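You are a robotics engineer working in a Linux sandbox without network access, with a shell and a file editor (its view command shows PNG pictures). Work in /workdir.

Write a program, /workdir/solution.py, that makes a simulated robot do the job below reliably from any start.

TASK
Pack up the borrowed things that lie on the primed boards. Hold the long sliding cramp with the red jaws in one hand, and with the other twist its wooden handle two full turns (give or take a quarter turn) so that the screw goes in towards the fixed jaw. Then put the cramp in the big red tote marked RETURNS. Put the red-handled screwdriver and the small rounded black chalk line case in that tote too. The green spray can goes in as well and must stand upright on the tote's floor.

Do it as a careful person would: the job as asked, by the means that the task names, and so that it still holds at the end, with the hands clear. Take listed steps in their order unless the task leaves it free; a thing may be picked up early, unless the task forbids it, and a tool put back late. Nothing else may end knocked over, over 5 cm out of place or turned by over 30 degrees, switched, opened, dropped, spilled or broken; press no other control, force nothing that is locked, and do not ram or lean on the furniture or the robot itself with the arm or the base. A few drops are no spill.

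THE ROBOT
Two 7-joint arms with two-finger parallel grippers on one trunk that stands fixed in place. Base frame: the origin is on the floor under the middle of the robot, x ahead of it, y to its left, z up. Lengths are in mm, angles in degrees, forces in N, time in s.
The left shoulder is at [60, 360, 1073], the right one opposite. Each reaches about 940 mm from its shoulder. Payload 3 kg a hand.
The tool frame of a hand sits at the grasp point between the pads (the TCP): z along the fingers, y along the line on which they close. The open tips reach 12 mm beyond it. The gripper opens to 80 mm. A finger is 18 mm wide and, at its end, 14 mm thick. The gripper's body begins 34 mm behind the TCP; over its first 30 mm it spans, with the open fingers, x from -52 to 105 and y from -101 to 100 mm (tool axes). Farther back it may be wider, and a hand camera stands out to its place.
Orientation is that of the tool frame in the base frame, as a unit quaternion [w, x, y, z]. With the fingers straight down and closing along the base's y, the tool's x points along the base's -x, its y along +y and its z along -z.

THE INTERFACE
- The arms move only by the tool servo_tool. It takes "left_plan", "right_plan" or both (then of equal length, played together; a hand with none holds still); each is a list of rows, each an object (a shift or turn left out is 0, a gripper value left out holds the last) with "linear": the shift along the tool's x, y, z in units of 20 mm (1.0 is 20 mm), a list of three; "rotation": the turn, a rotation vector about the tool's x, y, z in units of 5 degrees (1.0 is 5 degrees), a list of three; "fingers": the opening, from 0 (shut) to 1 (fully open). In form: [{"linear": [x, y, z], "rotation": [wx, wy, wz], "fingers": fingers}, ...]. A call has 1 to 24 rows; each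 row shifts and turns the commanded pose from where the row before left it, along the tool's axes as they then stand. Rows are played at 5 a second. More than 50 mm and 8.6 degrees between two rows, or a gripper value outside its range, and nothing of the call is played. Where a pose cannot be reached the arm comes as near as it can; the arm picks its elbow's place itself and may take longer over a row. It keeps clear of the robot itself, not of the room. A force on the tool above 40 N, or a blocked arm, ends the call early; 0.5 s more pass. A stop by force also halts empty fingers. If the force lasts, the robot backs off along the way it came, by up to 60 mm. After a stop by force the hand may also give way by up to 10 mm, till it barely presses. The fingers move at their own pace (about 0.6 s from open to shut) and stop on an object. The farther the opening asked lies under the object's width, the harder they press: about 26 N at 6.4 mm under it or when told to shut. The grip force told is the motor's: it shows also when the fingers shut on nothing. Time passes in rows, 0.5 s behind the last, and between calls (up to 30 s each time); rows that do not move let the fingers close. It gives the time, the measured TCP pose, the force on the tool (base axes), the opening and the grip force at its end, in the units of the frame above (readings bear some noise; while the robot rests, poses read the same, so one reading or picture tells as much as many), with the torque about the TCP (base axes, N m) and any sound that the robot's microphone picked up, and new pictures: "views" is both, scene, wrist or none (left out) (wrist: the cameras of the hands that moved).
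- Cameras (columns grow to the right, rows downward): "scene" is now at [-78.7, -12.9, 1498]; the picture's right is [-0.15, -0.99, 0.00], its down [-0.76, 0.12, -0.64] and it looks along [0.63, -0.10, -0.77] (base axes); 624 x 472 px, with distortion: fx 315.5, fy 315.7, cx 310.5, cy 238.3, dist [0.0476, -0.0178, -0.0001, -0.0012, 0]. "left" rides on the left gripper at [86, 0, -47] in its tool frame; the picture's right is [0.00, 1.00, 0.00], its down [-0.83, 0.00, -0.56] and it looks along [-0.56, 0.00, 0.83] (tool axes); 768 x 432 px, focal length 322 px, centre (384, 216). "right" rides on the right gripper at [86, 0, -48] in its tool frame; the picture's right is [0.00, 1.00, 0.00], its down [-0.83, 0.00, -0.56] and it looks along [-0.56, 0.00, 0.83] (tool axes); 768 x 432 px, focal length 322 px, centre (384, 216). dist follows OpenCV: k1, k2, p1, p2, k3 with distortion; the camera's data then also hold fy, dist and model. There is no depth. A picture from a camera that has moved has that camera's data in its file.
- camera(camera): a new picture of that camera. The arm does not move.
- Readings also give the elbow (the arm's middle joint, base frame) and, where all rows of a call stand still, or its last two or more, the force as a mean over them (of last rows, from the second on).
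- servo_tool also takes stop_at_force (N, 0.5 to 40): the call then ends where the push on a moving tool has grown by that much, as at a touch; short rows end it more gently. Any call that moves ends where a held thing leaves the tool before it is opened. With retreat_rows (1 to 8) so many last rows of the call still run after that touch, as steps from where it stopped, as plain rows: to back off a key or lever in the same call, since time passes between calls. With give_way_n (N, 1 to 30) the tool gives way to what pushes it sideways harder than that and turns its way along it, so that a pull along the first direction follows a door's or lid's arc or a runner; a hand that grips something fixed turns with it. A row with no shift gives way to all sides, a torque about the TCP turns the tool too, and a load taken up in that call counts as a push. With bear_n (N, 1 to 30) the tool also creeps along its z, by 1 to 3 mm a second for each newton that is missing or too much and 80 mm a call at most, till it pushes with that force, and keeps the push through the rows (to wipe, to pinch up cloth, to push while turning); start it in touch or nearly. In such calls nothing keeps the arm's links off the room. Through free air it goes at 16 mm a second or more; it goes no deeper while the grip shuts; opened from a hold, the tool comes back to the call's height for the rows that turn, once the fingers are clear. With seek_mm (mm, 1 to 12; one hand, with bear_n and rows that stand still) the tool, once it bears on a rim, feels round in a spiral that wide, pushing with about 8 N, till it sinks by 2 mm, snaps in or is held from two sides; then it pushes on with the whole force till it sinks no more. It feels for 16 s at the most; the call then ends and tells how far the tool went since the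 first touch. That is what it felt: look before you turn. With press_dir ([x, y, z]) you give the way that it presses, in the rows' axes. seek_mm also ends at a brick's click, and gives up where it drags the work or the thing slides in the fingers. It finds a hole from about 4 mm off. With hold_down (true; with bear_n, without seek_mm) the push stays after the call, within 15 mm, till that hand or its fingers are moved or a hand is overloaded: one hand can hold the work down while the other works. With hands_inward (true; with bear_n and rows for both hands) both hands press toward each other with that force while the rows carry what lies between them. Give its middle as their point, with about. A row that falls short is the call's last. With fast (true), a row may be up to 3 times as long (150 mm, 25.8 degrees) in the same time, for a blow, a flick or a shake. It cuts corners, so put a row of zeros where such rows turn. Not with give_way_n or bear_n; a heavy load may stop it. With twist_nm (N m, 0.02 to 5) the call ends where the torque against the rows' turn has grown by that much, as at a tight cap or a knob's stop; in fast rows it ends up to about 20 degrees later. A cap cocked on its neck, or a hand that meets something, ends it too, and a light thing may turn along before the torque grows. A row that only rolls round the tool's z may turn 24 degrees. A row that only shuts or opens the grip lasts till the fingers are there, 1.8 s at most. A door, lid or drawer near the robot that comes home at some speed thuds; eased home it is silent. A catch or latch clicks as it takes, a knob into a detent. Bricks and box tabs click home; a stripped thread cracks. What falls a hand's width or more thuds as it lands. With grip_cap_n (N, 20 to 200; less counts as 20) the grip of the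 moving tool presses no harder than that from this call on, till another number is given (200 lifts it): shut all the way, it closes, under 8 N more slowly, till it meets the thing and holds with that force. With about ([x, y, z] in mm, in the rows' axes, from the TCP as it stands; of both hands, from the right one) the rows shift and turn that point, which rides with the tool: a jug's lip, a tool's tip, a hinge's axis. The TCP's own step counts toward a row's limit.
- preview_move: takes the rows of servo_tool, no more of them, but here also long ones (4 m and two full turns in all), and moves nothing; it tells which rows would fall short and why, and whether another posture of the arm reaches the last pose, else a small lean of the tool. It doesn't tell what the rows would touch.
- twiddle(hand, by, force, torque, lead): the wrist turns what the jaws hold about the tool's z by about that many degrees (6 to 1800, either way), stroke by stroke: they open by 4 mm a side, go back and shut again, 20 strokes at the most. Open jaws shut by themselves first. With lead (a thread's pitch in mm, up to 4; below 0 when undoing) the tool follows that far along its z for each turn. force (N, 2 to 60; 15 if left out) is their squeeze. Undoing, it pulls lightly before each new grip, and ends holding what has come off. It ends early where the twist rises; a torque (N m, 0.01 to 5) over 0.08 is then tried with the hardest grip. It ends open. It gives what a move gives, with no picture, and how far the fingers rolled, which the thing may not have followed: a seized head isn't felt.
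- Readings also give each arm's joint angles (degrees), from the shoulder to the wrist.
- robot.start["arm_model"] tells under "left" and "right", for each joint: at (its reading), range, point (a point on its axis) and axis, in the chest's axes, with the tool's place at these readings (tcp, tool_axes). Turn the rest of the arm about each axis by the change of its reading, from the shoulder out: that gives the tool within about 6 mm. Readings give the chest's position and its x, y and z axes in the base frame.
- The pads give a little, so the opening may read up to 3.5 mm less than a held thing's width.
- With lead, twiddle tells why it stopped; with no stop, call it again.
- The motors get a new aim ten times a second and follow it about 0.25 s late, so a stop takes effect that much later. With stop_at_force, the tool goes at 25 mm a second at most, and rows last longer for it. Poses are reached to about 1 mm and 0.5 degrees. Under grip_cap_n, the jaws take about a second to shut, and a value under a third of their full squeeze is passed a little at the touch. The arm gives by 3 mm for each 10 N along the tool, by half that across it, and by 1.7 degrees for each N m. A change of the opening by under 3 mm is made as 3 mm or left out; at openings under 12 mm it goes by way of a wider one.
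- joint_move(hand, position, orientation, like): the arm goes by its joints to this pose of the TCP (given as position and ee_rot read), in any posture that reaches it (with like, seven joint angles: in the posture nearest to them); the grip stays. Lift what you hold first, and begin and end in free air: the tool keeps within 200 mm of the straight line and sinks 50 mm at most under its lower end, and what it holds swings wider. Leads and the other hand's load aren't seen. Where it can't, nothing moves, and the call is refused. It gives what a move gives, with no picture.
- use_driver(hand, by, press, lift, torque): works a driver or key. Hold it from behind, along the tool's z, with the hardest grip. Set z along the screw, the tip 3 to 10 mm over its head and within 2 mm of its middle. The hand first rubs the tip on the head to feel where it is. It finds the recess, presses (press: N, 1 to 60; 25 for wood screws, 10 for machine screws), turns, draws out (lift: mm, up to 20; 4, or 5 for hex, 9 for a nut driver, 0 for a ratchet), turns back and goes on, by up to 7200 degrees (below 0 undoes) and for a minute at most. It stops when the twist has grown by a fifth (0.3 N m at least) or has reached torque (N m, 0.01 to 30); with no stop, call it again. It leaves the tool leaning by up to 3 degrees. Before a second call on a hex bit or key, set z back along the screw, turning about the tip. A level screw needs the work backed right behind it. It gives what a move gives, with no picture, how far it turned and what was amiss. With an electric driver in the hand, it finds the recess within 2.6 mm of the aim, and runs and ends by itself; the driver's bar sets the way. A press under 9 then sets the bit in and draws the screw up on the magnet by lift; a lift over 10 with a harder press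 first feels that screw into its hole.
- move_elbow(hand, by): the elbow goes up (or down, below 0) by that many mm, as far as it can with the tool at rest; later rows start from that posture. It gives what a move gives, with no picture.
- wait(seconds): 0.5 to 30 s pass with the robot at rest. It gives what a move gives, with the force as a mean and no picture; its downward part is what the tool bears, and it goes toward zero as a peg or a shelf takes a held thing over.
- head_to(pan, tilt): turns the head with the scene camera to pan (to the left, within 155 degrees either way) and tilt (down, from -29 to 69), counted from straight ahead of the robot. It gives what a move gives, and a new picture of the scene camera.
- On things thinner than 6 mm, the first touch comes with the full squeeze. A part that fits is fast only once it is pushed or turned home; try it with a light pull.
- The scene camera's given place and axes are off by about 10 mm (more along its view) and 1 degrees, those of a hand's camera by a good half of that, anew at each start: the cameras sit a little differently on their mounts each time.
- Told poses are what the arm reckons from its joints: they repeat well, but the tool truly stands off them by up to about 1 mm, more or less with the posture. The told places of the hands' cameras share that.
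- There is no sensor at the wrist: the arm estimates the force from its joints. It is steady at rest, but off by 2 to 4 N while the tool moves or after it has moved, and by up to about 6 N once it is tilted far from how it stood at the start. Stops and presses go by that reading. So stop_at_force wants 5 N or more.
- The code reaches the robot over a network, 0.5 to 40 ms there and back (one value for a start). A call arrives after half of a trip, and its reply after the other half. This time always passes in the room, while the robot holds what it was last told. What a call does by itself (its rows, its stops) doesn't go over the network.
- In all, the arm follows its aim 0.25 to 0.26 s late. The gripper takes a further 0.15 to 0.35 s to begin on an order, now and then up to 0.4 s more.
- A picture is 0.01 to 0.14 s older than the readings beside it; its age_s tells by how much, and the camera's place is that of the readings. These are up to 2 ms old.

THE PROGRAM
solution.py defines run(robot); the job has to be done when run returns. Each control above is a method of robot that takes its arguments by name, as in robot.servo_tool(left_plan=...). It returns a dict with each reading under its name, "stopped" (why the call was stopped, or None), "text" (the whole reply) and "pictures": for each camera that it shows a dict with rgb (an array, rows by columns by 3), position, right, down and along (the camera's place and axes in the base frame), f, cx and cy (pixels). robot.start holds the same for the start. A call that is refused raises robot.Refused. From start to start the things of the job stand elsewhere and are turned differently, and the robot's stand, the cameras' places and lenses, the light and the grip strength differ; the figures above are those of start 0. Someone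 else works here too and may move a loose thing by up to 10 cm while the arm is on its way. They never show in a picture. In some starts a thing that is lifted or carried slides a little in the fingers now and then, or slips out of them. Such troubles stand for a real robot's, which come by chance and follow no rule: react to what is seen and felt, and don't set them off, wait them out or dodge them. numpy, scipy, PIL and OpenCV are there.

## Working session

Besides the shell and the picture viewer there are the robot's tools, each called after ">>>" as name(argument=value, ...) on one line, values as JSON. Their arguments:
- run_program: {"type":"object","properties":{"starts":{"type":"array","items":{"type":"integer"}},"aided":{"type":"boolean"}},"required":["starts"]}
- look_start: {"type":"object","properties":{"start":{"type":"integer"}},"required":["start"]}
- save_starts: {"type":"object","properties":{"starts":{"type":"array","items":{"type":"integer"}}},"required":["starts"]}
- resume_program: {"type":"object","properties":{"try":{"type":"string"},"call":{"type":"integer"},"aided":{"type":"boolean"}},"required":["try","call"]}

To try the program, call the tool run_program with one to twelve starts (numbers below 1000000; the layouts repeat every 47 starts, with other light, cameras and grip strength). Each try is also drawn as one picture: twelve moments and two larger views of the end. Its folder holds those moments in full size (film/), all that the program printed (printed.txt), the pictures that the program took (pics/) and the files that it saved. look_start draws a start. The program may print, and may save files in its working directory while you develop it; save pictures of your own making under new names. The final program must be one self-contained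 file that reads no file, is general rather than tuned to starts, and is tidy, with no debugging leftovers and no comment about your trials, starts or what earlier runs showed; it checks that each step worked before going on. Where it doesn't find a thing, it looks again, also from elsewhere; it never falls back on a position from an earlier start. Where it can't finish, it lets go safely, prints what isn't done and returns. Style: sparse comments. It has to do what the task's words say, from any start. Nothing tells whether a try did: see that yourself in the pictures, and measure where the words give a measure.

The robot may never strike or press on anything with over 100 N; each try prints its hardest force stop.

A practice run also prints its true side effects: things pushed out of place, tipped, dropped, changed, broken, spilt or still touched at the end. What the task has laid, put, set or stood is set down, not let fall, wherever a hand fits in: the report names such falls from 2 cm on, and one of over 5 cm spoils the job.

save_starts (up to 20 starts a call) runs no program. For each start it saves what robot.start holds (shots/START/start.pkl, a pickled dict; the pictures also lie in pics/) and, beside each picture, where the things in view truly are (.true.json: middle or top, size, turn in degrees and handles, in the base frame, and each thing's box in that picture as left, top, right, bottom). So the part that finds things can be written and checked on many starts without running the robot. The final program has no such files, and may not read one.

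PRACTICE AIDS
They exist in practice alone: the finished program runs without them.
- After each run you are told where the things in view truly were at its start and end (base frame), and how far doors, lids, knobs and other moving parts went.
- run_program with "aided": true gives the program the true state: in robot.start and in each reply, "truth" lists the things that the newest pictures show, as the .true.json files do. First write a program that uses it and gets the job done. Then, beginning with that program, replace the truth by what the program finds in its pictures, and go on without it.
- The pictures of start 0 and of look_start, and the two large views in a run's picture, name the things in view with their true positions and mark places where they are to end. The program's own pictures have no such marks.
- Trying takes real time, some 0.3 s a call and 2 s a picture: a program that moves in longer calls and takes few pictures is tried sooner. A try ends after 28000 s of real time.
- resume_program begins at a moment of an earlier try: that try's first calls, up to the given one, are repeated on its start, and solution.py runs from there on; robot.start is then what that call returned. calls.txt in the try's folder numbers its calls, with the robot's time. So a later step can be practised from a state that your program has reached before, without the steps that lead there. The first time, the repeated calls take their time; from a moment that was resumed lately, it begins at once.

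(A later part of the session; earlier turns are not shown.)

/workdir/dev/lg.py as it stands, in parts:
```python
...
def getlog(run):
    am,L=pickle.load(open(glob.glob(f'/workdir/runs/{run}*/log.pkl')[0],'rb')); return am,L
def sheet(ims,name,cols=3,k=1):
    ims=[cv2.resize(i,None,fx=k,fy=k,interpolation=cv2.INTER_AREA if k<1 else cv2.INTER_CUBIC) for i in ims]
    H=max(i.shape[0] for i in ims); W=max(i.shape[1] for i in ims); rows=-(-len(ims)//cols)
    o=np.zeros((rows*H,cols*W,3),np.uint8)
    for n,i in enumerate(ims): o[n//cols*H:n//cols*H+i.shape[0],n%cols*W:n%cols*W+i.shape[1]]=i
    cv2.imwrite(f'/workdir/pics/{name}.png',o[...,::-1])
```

```bash
cd /workdir; cat src/f_job.py; cat dev/stub.py dev/x2.py dev/load.py dev/lg.py
```

```text
# ---------------------------------------------------------------- the job

RAISE = 18


class Job:
    def __init__(self, robot):
        self.rig = Rig(robot)
        self.cramp, self.driver, self.chalk, self.can = Cramp(), Screwdriver(), ChalkLine(), Can()
        self.tote = Tote()
        self.items = [self.cramp, self.driver, self.chalk, self.can]
        self.eyes = Eyes(self.rig, self.tote, self.items)
        self.held = dict.fromkeys(HANDS)
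        self.first_places = None
        self.turned = 0.0

    # -- moving about

    def follow_hands(self):
        for hand, grip in self.held.items():
            if grip:
                grip.thing.pose = self.rig.tool(hand) @ inv(grip.pose)

    def space(self, hand, skip=None, other='now'):
        """other tells where to reckon with the other arm: 'now', 'parked' or None."""
        self.follow_hands()
        own = self.held[hand] and self.held[hand].thing
        boxes = [box for thing in self.items + [self.tote]
                 if thing.pose is not None and thing not in (skip, own) for box in thing.boxes()]
        balls = [[*(arm.shoulder - drop * Z), 95] for arm in self.rig.arms.values() for drop in (0, 110, 220)]
        if other:
            arm = self.rig.arms[OTHER[hand]]
            q = arm.parked if other == 'parked' else self.rig.joints(OTHER[hand])
            balls += list(arm.balls(q, np.vstack([PALM, finger_balls(self.rig.width(OTHER[hand]))])))
        return Space(self.rig.arms[hand], boxes, np.array(balls))

    def tip(self, hand):
        return np.vstack([finger_balls(self.rig.width(hand)), load_of(self.held[hand])])

    def travel(self, hand, goal):
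        q = self.rig.joints(hand)
        if np.abs(goal - q).max() < 1:
            return
        for stop in self.space(hand).route(q, goal, self.tip(hand), bool(self.held[hand])):
            count = int((np.abs(stop - q) / (50, 40, 50, 50, 70, 70, 120)).max()) + 1
            for posture in np.linspace(q, stop, count + 1)[1:]:
                stopped = self.rig.swing(hand, posture)
                self.check_hold(hand)
                if stopped:
                    raise Setback(f'the {hand} arm was stopped on its way')
            q = stop

    def park(self, hand):
        self.travel(hand, self.rig.arms[hand].parked)

    def check_hold(self, hand):
        grip = self.held[hand]
        if grip and self.rig.width(hand) < grip.width - 12:
            self.follow_hands()
            self.held[hand] = None
            raise Setback(f'the {grip.thing.name} slipped out of the fingers')

    def observe(self, *cameras):
        """Looks afresh; tells whether anything is no longer where it was."""
        self.follow_hands()
        return self.eyes.update(cameras, [grip.thing for grip in self.held.values() if grip])

    def look_at(self, hand, target, distance, lean=(0, 15, 30), bearing=range(0, 360, 30)):
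        """Brings a hand's camera to where it sees the target from about that distance."""
        lean, bearing, roll = grid(lean, bearing, (-90, -45, 0, 45, 90))
        tools = (shift(*target) @ turn(Z, bearing) @ turn(Y, -lean) @ turn(Z, roll - bearing) @ turn(Y, 27)
                 @ DOWN @ shift(-86, 0, 47) @ shift(*(-distance * turn(Y, -27)[:3, 2])))
        change = norm(rotation_of(inv(self.rig.tool(hand)) @ tools), axis=1)
        plan = self.space(hand).choose(tools[:, None], 0, self.tip(hand), -lean / 40 - change / 200)
        if plan:
            self.travel(hand, plan.q[0])
        return bool(plan)

    # -- taking and setting down

    def close_on(self, hand, plan):
        """Goes to the thing, looks at it once more and shuts the fingers on it."""
        rig, grip, thing = self.rig, plan.grip, plan.grip.thing
        rig.grip(hand, 80)
        self.travel(hand, plan.q[0])
        if self.observe(hand, 'scene'):
            raise Setback('something is no longer where it was')
        path = pick_paths(thing.pose @ grip.pose)
        (rig.line(hand, path[0], path[2], step=10, opening=opening_for(grip.width), stop_at_force=8)
         or rig.line(hand, path[3], step=3, stop_at_force=6))
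        grip = grip._replace(pose=inv(thing.pose) @ rig.tool(hand))
        arrived = norm(rig.tool(hand)[:3, 3] - path[3, :3, 3]) < 11
        if arrived:
            rig.grip(hand, 0)
        if not arrived or not -6 < rig.width(hand) - grip.width < 8:
            rig.grip(hand, opening_for(grip.width))
            rig.line(hand, path[0])
            raise Setback(f'the fingers did not get hold of the {thing.name}')
        self.held[hand] = grip

    def lift(self, hand):
        tool = self.rig.tool(hand)
        for height, step in ((35, 8), (120, 20)):
            self.rig.line(hand, shift(z=height) @ tool, step=step)
            self.check_hold(hand)

    def release(self, hand, clear):
        """Opens a little and rises straight up by that much."""
        self.follow_hands()
        self.rig.grip(hand, self.held[hand].width + 14)
        self.held[hand] = None
        tool = self.rig.tool(hand)
        self.rig.line(hand, shift(z=30) @ tool, step=8)
        self.rig.line(hand, shift(z=clear) @ tool)

    def lower(self, hand, rest, clear):
        """Straight down until the held thing stands on what is below."""
        rig, name = self.rig, self.held[hand].thing.name
        (rig.line(hand, shift(z=clear) @ rest, shift(z=16) @ rest, step=5, stop_at_force=9)
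         or rig.line(hand, shift(z=-4) @ rest, step=1.5, stop_at_force=6))
        self.check_hold(hand)
        height = rig.tool(hand)[2, 3] - rest[2, 3]
        if height > 16:
            rig.line(hand, shift(z=clear) @ rest)
            raise Setback(f'the {name} met something on its way down')
        self.release(hand, clear - height)

    def plan_to_tote(self, space, picks):
        thing, tote = picks[0].grip.thing, self.tote
        x, y, yaw = rng.uniform(-1, 1, (3, 4000))
        rests = tote.pose @ shift(x * 150, y * 130, tote.FLOOR + thing.height) @ turn(Z, 180 * yaw)

        def cost(poses):
            return 100.0 * (np.abs((inv(tote.pose) @ poses)[:, :2, 3]) > tote.INNER).any(1)

        return put_plan(space, picks, rests, 235, cost)

    def plan_to_board(self, space, picks):
        """To a spot between those where the things first lay, near the arm that serves the tote."""
        thing = picks[0].grip.thing
        spots = rng.dirichlet(np.full(len(self.first_places), 0.4), 1500) @ self.first_places
        spots += 0.1 * (self.first_places.mean(0) - spots)
        rests = shift(*spots.T, BOARD + thing.height) @ turn(Z, rng.uniform(0, 360, len(spots)))
        shoulder = min((arm.shoulder[:2] for arm in self.rig.arms.values()),
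                       key=lambda place: norm(place - self.tote.pose[:2, 3]))

        def cost(poses):
            place = poses[:, :2, 3]
            astray = norm(place[:, None] - spots[:300], axis=2).min(1)
            return (norm(place - shoulder, axis=1) - 620).clip(0) / 100 + (astray - 10).clip(0) / 5

        return put_plan(space, picks, rests, 110, cost)

    def put(self, hand, planner, plan=None):
        """Sets the held thing down, planning anew if the place has changed meanwhile."""
        for _ in range(4):
            if not plan:
                found = planner(self.space(hand), [Plan(0, self.held[hand], None, None)])
                if not found:
                    break
                plan = found[1]
            self.travel(hand, plan.q[0])
            if not self.observe(hand, 'scene'):
                return self.lower(hand, plan.path[-1], plan.path[0, 2, 3] - plan.path[-1, 2, 3])
            plan = None
        raise Setback(f'there is no place for the {self.held[hand].thing.name}')

    def move(self, thing, to_tote=True):
        """Takes the thing to the tote or, where no arm reaches both, first to a nearer spot."""
        spaces = {hand: self.space(hand, thing, 'parked') for hand in HANDS}
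        picks = {hand: pick_plans(spaces[hand], thing) for hand in HANDS}
        for planner in (self.plan_to_tote, self.plan_to_board)[not to_tote:]:
            options = [(hand, planner(spaces[hand], picks[hand])) for hand in HANDS if picks[hand]]
            options = [(hand, *plans) for hand, plans in options if plans]
            if options:
                hand, pick, put = max(options, key=lambda option: option[2].merit)
                self.park(OTHER[hand])
                self.close_on(hand, pick)
                self.lift(hand)
                self.put(hand, planner, put)
                return self.observe(hand)
        raise Setback(f'no arm reaches the {thing.name}')

    # -- the cramp

    def plan_cramp_to_tote(self, space, grip):
        paths = cramp_rests(self.tote, self.cramp) @ grip.pose
        return space.choose(paths, 4, finger_balls(grip.width + 14), grip=grip)

    def plan_cramp_picks(self, space, pose):
        """The picks whose grip also serves for laying the cramp in the tote."""
        alone = self.space('right', self.cramp, 'parked')
        options = [(pick, self.plan_cramp_to_tote(alone, pick.grip)) for pick in pick_plans(space, self.cramp, pose)]
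        return [pick._replace(merit=pick.merit + put.merit) for pick, put in options if put]

    def take_cramp(self):
        """On the board the bar reaches only the finger tips, so the left hand raises one end for a deep grip."""
        rig, cramp = self.rig, self.cramp
        left, right = self.space('left', cramp, None), self.space('right', cramp, None)
        options = []
        for along, pivot in cramp.ENDS:
            tipped = cramp.tipped(pivot, BOARD + RAISE)
            sites = [((along, 30, -2), Y, 18, (0, 15, 30, 42), 0)]
            raisings = pick_plans(left, cramp, sites=sites)
            for pick in self.plan_cramp_picks(right, tipped)[:4]:
                raisings += pick_plans(left.beside(right.arm, pick.q[3:4]), cramp, sites=sites)[:2]
            for raising in raisings:
                picks = self.plan_cramp_picks(right.beside(left.arm, raising.q[[0, 3]]), tipped)
                options += [(raising.merit + pick.merit, raising, tipped, pick) for pick in picks]
        if not options:
            pick = best(self.plan_cramp_picks(self.space('right', cramp, 'parked'), cramp.pose))
            if not pick:
                self.move(cramp, to_tote=False)
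                raise Setback('the cramp had to be brought nearer first')
            self.park('left')
            self.close_on('right', pick)
            return self.lift('right')
        _, raising, tipped, pick = max(options, key=lambda option: option[0])
        motion = inv(raising.path[3] @ inv(raising.grip.pose)) @ tipped
        self.park('right')
        self.close_on('left', raising)
        rig.line('left', cramp.pose @ motion @ self.held['left'].pose, step=6)
        self.check_hold('left')
        self.close_on('right', pick)
        self.held['left'] = None
        rig.grip('left', 34)
        rig.line('left', rig.tool('left') @ shift(z=-90))
        self.park('left')
        self.lift('right')

    def measure_cramp(self, path):
        """Finds how the cramp sits in the holding hand, from both ends of the other hand's stroke."""
        views = []
        for tool in (path[-1], path[0]):
            self.rig.line('left', *turning(self.rig.tool('left'), tool))
            views.append(self.eyes.view('left'))
        self.follow_hands()
        self.eyes.fit_held(self.cramp, views)
        self.held['right'] = self.held['right']._replace(pose=inv(self.cramp.pose) @ self.rig.tool('right'))

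    def twist(self):
        rig = self.rig
        plan = twist_plan(self.space('right', other=None), self.space('left', self.cramp, None), self.held['right'])
        if not plan:
            raise Setback('there is no room to work the handle')
        self.travel('right', plan.q[0])
        middles = np.arange(65, 116, 10)
        space = self.space('left', self.cramp)
        plan = space.choose(twist_paths(self.cramp.pose, middles), 4, finger_balls(80))
        if not plan:
            raise Setback('the left hand does not reach the handle')
        stroke = inv(self.cramp.pose) @ plan.path
        rig.grip('left', 80)
        self.travel('left', plan.q[-1])
        self.measure_cramp(plan.path)
        path = self.cramp.pose @ stroke
        rig.grip('left', 40)
        rig.line('left', path[0], path[2], step=5, stop_at_force=8)
        while self.turned < 720 - 10:
            rig.grip('left', 0)
            rig.line('left', path[6], angle=7.6)
            self.turned += STROKE
            rig.grip('left', 40)
            if self.turned < 710:
                rig.line('left', path[2], angle=7.6)
        rig.line('left', path[-1])
        rig.grip('left', 80)
        self.measure_cramp(path)

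    def lay_cramp(self):
        rig = self.rig
        self.park('left')
        for _ in range(4):
            plan = self.plan_cramp_to_tote(self.space('right'), self.held['right'])
            if not plan:
                break
            self.travel('right', plan.q[0])
            if self.observe('right', 'scene'):
                continue
            path = plan.path
            (rig.line('right', *path[:3], step=5, stop_at_force=10)
             or rig.line('right', *path[3:], step=2.5, angle=1, stop_at_force=12))
            self.check_hold('right')
            if rig.tool('right')[2, 3] > path[5, 2, 3] + 8:
                rig.line('right', path[2], path[0])
                continue
            self.release('right', 200)
            return self.observe('right')
        raise Setback('the cramp does not go into the tote')

    def pack_cramp(self):
        if not self.held['right']:
            self.take_cramp()
        if self.turned < 710:
            self.twist()
        self.lay_cramp()

    # -- the whole

    def run(self):
        self.eyes.survey(self)
        self.first_places = np.array([thing.pose[:2, 3] for thing in self.items])
        for thing in self.items:
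            for _ in range(6):
                try:
                    self.observe('scene')
                    if self.tote.holds(thing):
                        break
                    self.pack_cramp() if thing is self.cramp else self.move(thing)
                except Setback as setback:
                    print(setback)
        for hand in HANDS:
            self.park(hand)


def turning(start, goal):
    """Way points round the handle, 90 mm from it."""
    hub = start @ shift(z=90)
    vector = rotation_of(inv(start) @ goal)
    return [hub @ spin(vector * k) @ shift(z=-90) for k in (0.25, 0.5, 0.75)] + [goal]


def run(robot):
    Job(robot).run()

import pickle
NAMES={'sliding cramp':'cramp','screwdriver':'screwdriver','black chalk line':'chalk line','primer spray can':'spray can','returns tote':'tote'}
LOG=[]
class Eyes:
    def __init__(s,rig,tote,items): s.rig,s.tote,s.items=rig,tote,items; s.job=None; s.first=True
    def view(s,c):
        s.rig.call('camera',camera=c); st=s.rig.state
        j=s.job; j.follow_hands()
        LOG.append(dict(cam=c,state={k:v for k,v in st.items() if k!='arm_model'},held={h:g and (g.thing.name,g.pose) for h,g in j.held.items()},poses={t.name:t.pose for t in s.items+[s.tote]},tag=s.tag))
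        return st['truth']
    tag=''
    def update(s,cams,held):
        moved=False
        for c in cams:
            T=s.view(c); T=T['things'] if isinstance(T,dict) else T
            for t in T:
                th=next((x for x in s.items+[s.tote] if x.name==NAMES.get(t['name'])),None)
                if th is None or th in held: continue
                P=shift(*t['centre'])@turn(Z,t['yaw']+(90 if th is s.tote else 0))
                if th is s.items[0] and t['tilt']: P=P@turn(Y,-t['tilt'])
                if th.pose is not None and norm(P[:3,3]-th.pose[:3,3])>8: moved=True; print('moved',th.name,th.pose[:3,3].round(),t['centre'])
                th.pose=P
        return moved
    def fit_held(s,thing,views):
        for T in views:
            T=T['things'] if isinstance(T,dict) else T
            for t in T:
                if t['name']=='sliding cramp handle':
                    d=carried(inv(thing.pose),np.array([t['centre']]))[0]; print('handle',d.round(1),t['now'])
    def survey(s,job):
        s.job=job; s.tag='first'; s.update(['scene','left','right'],[])
        s.tag='survey'
        mid=s.tote.pose[:3,3]*[1,1,0]+[-40,200,BOARD]
        for h in HANDS:
            job.park(OTHER[h])
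            for b,off in ((-70,0),(0,0),(70,0)):
                lean,bearing,roll=grid((0,15,30),range(0,360,30),(b,))
                tools = (shift(*mid) @ turn(Z, bearing) @ turn(Y, -lean) @ turn(Z, roll - bearing) @ turn(Y, 27) @ DOWN @ shift(-86, 0, 47) @ shift(*(-520 * turn(Y, -27)[:3, 2])))
                plan = job.space(h).choose(tools[:, None], 0, job.tip(h), -lean / 40)
                if plan: job.travel(h,plan.q[0]); s.update([h],[])
                else: print('no view',h,b)
        s.tag=''
_call=Rig.call
def call(self,control,**a):
    r=_call(self,control,**a)
    if r: print(self.state['t'],control,str(r)[:110])
    if control=='joint_move':
        e=np.abs(self.joints(a['hand'])-a['like']).max()
        if e>20: print(self.state['t'],'posture off',round(e,1),np.round(a['like']),self.joints(a['hand']))
    return r
Rig.call=call
for _n in ('close_on','lower','twist','lay_cramp'):
    def _w(f,n):
        def g(self,*a):
            print(self.rig.state['t'],n,a[0] if a else '',(a[1].grip.thing.name,round(a[1].merit,2),a[1].path[3,:3,2].round(2)) if n=='close_on' else a[1][:3,3].round() if n=='lower' else ''); self.eyes.tag=n
            r=f(self,*a); print('  done',self.rig.state['t'],[self.rig.width(h) for h in HANDS],self.rig.force('right')); self.eyes.tag='after '+n; return r
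        return g
    setattr(Job,_n,_w(getattr(Job,_n),_n))
def run(robot):
    try: Job(robot).run()
    finally: pickle.dump((robot.start['arm_model'],LOG),open('log.pkl','wb'))
import time
np.set_printoptions(precision=1,suppress=True,linewidth=170)
def run(robot):
    t0=time.time(); j=Job(robot); e=j.eyes; e.job=j; rig=j.rig
    upd=e.update; e.update=lambda cams,held: upd(['scene'],held)
    for c in ('scene','left','right'): upd([c],[])
    j.first_places = np.array([thing.pose[:2, 3] for thing in j.items])
    def st(tag):
        T=e.view('scene'); T=T['things'] if isinstance(T,dict) else T; o=''
        j.follow_hands(); tool=rig.tool('right')
        for x in T:
            if x['name'] in('sliding cramp','sliding cramp handle'): o+=str(carried(inv(tool),np.array([x['centre']]))[0])
        print(tag,rig.state['t'],rig.width('right'),o,'g',(-100*tool[2,:3]).round())
    try:
        j.take_cramp(); print('grip',j.held['right'].pose[:3,3],(j.held['right'].pose[:3,2]*100)); st('lifted')
        G=j.held['right'].pose
        sw=rig.swing
        def swing(h,q):
            r=sw(h,q); st('sw'); return r
        rig.swing=swing
        tw=twist_plan(j.space('right', other=None), j.space('left', j.cramp, None), j.held['right'])
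        j.travel('right',tw.q[0]); rig.call('wait',seconds=8); st('wait')
        p=j.plan_cramp_to_tote(j.space('right'),j.held['right']); j.travel('right',p.q[0])
        rig.line('right',p.path[1]); st('in'); rig.line('right',p.path[0]); st('out')
    except Setback as s: print(s); st('end')
    print('real',round(time.time()-t0),'began',time.strftime('%H:%M:%S',time.gmtime(t0)))
import pickle,time,json,glob,sys
for f in sorted(glob.glob('/workdir/src/[a-f]_*.py')): exec(compile(open(f).read(),f,'exec'))
np.set_printoptions(precision=1,suppress=True,linewidth=170)
NAMES={'sliding cramp':'cramp','screwdriver':'screwdriver','black chalk line':'chalk line','primer spray can':'spray can','returns tote':'tote'}
def true_poses(T):
    out={}
    for t in T:
        n=NAMES.get(t['name'])
        if n: out[n]=shift(*t['centre'])@turn(Z,t['yaw']+(90 if n=='tote' else 0))
    return out
def start(s):
    d=pickle.load(open(f'/workdir/shots/{s}/start.pkl','rb'))
    return d,true_poses(json.load(open(f'/workdir/shots/{s}/pics/000_scene.true.json'))['things'])
exec(open('/workdir/dev/load.py').read())
def getlog(run):
    am,L=pickle.load(open(glob.glob(f'/workdir/runs/{run}*/log.pkl')[0],'rb')); return am,L
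def sheet(ims,name,cols=3,k=1):
    ims=[cv2.resize(i,None,fx=k,fy=k,interpolation=cv2.INTER_AREA if k<1 else cv2.INTER_CUBIC) for i in ims]
    H=max(i.shape[0] for i in ims); W=max(i.shape[1] for i in ims); rows=-(-len(ims)//cols)
    o=np.zeros((rows*H,cols*W,3),np.uint8)
    for n,i in enumerate(ims): o[n//cols*H:n//cols*H+i.shape[0],n%cols*W:n%cols*W+i.shape[1]]=i
    cv2.imwrite(f'/workdir/pics/{name}.png',o[...,::-1])
```

```bash
cd /workdir; cat > dev/v1.py <<'E'
exec(open('/workdir/dev/lg.py').read())
am,L=getlog('013')
for i,l in enumerate(L): print(i,l['cam'],l['tag'],l['state']['t'],{h:v and v[0] for h,v in l['held'].items()})
sheet([L[i]['state']['pictures'][L[i]['cam']]['rgb'] for i in range(0,9)],'a',3,0.8)
E
python3 dev/v1.py; cat shots/0/pics/000_scene.true.json | head -150
```

```text
0 scene first 0.0 {'right': None, 'left': None}
1 left first 0.0 {'right': None, 'left': None}
2 right first 0.0 {'right': None, 'left': None}
3 right survey 5.5 {'right': None, 'left': None}
4 right survey 7.5 {'right': None, 'left': None}
5 right survey 9.9 {'right': None, 'left': None}
6 left survey 16.4 {'right': None, 'left': None}
7 left survey 19.4 {'right': None, 'left': None}
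8 left survey 21.8 {'right': None, 'left': None}
9 scene  21.8 {'right': None, 'left': None}
10 right pick 33.1 {'right': None, 'left': None}
11 scene pick 33.1 {'right': None, 'left': None}
12 left twist 57.2 {'right': 'cramp', 'left': None}
13 left twist 60.9 {'right': 'cramp', 'left': None}
14 left twist 132.4 {'right': 'cramp', 'left': None}
15 left twist 136.2 {'right': 'cramp', 'left': None}
16 scene lay_cramp 146.3 {'right': None, 'left': None}
17 scene lay_cramp 146.3 {'right': None, 'left': None}
18 scene lay_cramp 146.3 {'right': None, 'left': None}
19 scene lay_cramp 146.3 {'right': None, 'left': None}
20 scene lay_cramp 146.3 {'right': None, 'left': None}
21 scene lay_cramp 146.3 {'right': None, 'left': None}
22 scene pick 151.4 {'right': None, 'left': None}
23 scene pick 157.3 {'right': None, 'left': None}
24 right pick 163.1 {'right': None, 'left': None}
25 scene pick 163.1 {'right': None, 'left': None}
26 scene pick 167.3 {'right': None, 'left': None}
27 right pick 173.1 {'right': None, 'left': None}
28 scene pick 173.1 {'right': None, 'left': None}
29 scene pick 177.2 {'right': None, 'left': None}
30 right pick 185.9 {'right': None, 'left': None}
31 scene pick 185.9 {'right': None, 'left': None}
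32 scene pick 189.8 {'right': None, 'left': None}
33 right pick 192.7 {'right': None, 'left': None}
34 scene pick 192.7 {'right': None, 'left': None}
35 scene pick 196.6 {'right': None, 'left': None}
36 scene pick 212.8 {'right': None, 'left': None}
37 scene pick 219.9 {'right': None, 'left': None}
38 left pick 230.3 {'right': None, 'left': None}
39 scene pick 230.3 {'right': None, 'left': None}
40 left after pick 249.5 {'right': None, 'left': 'chalk line'}
41 scene after pick 249.5 {'right': None, 'left': 'chalk line'}
42 left after pick 250.9 {'right': None, 'left': 'chalk line'}
43 scene after pick 250.9 {'right': None, 'left': 'chalk line'}
44 left after lower 262.4 {'right': None, 'left': None}
45 scene after lower 262.4 {'right': None, 'left': None}
46 right pick 277.6 {'right': None, 'left': None}
47 scene pick 277.6 {'right': None, 'left': None}
48 right after pick 296.9 {'right': 'chalk line', 'left': None}
49 scene after pick 296.9 {'right': 'chalk line', 'left': None}
50 right after lower 314.6 {'right': None, 'left': None}
51 scene after lower 314.6 {'right': None, 'left': None}
52 scene after lower 314.6 {'right': None, 'left': None}
53 right pick 328.5 {'right': None, 'left': None}
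54 scene pick 328.5 {'right': None, 'left': None}
55 right after pick 346.9 {'right': 'spray can', 'left': None}
56 scene after pick 346.9 {'right': 'spray can', 'left': None}
57 right after lower 364.6 {'right': None, 'left': None}
58 scene after lower 364.6 {'right': None, 'left': None}
{"time_s": 0.0, "things": [{"name": "sliding cramp", "centre": [400.0, 233.0, 823.0], "size": [421.0, 85.0, 22.0], "yaw": 172.0, "tilt": 0, "foot_top_z": [812.0, 834.0], "box": [163, 211, 214, 362]}, {"name": "sliding cramp handle", "centre": [275.0, 278.0, 823.0], "moves": "turns", "axis": [0.99, -0.13, 0.0], "pivot": [315.0, 273.0, 823.0], "now": 0.0, "shut_open": [0.0, 2880.0], "box": [143, 306, 163, 343]}, {"name": "returns tote", "centre": [680.0, -210.0, 912.0], "size": [320.0, 360.0, 200.0], "yaw": -90.0, "tilt": 0, "foot_top_z": [812.0, 1012.0], "box": [274, 96, 417, 234]}, {"name": "screwdriver", "centre": [665.0, 155.0, 825.0], "size": [234.0, 26.0, 26.0], "yaw": 102.0, "tilt": 0, "foot_top_z": [812.0, 838.0], "box": [177, 186, 255, 209]}, {"name": "black chalk line", "centre": [839.0, 47.0, 834.0], "size": [70.0, 40.0, 45.0], "yaw": 171.0, "tilt": 0, "foot_top_z": [812.0, 857.0], "box": [244, 149, 257, 169]}, {"name": "primer spray can", "centre": [786.0, 210.0, 902.0], "size": [56.0, 56.0, 180.0], "yaw": -129.0, "tilt": 0, "foot_top_z": [812.0, 992.0], "box": [176, 123, 211, 183]}, {"name": "tote", "top": [680.0, -210.0, 816.0], "size": [312.0, 352.0], "yaw": -90.0}]}
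```

View /workdir/pics/a.png

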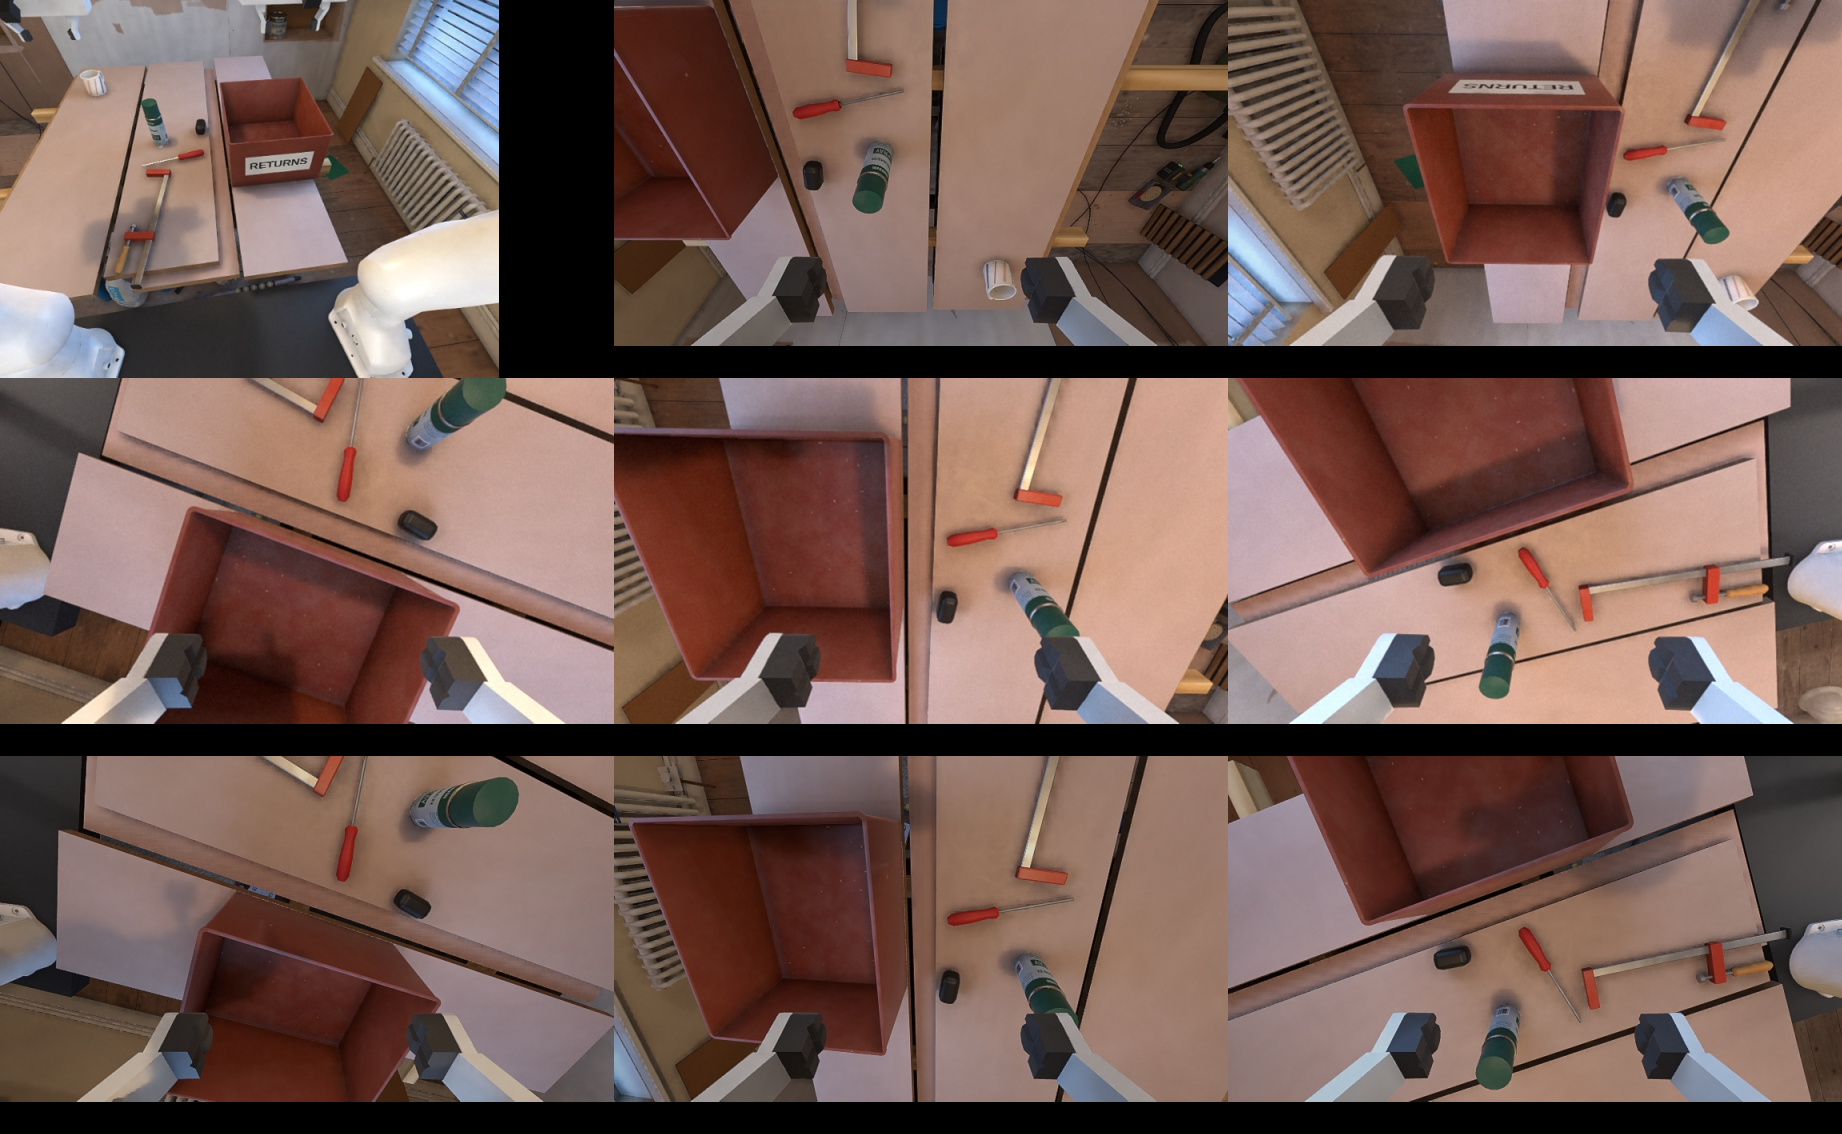

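```bash
cd /workdir; cat > dev/v1.py <<'E'
exec(open('/workdir/dev/lg.py').read())
am,L=getlog('013')
sheet([L[i]['state']['pictures'][L[i]['cam']]['rgb'] for i in (10,12,13,14,15,24,38,40,44,46,48,50,53,55,57)],'a',3,0.8)
E
python3 dev/v1.py
```

```text
(no output)
```

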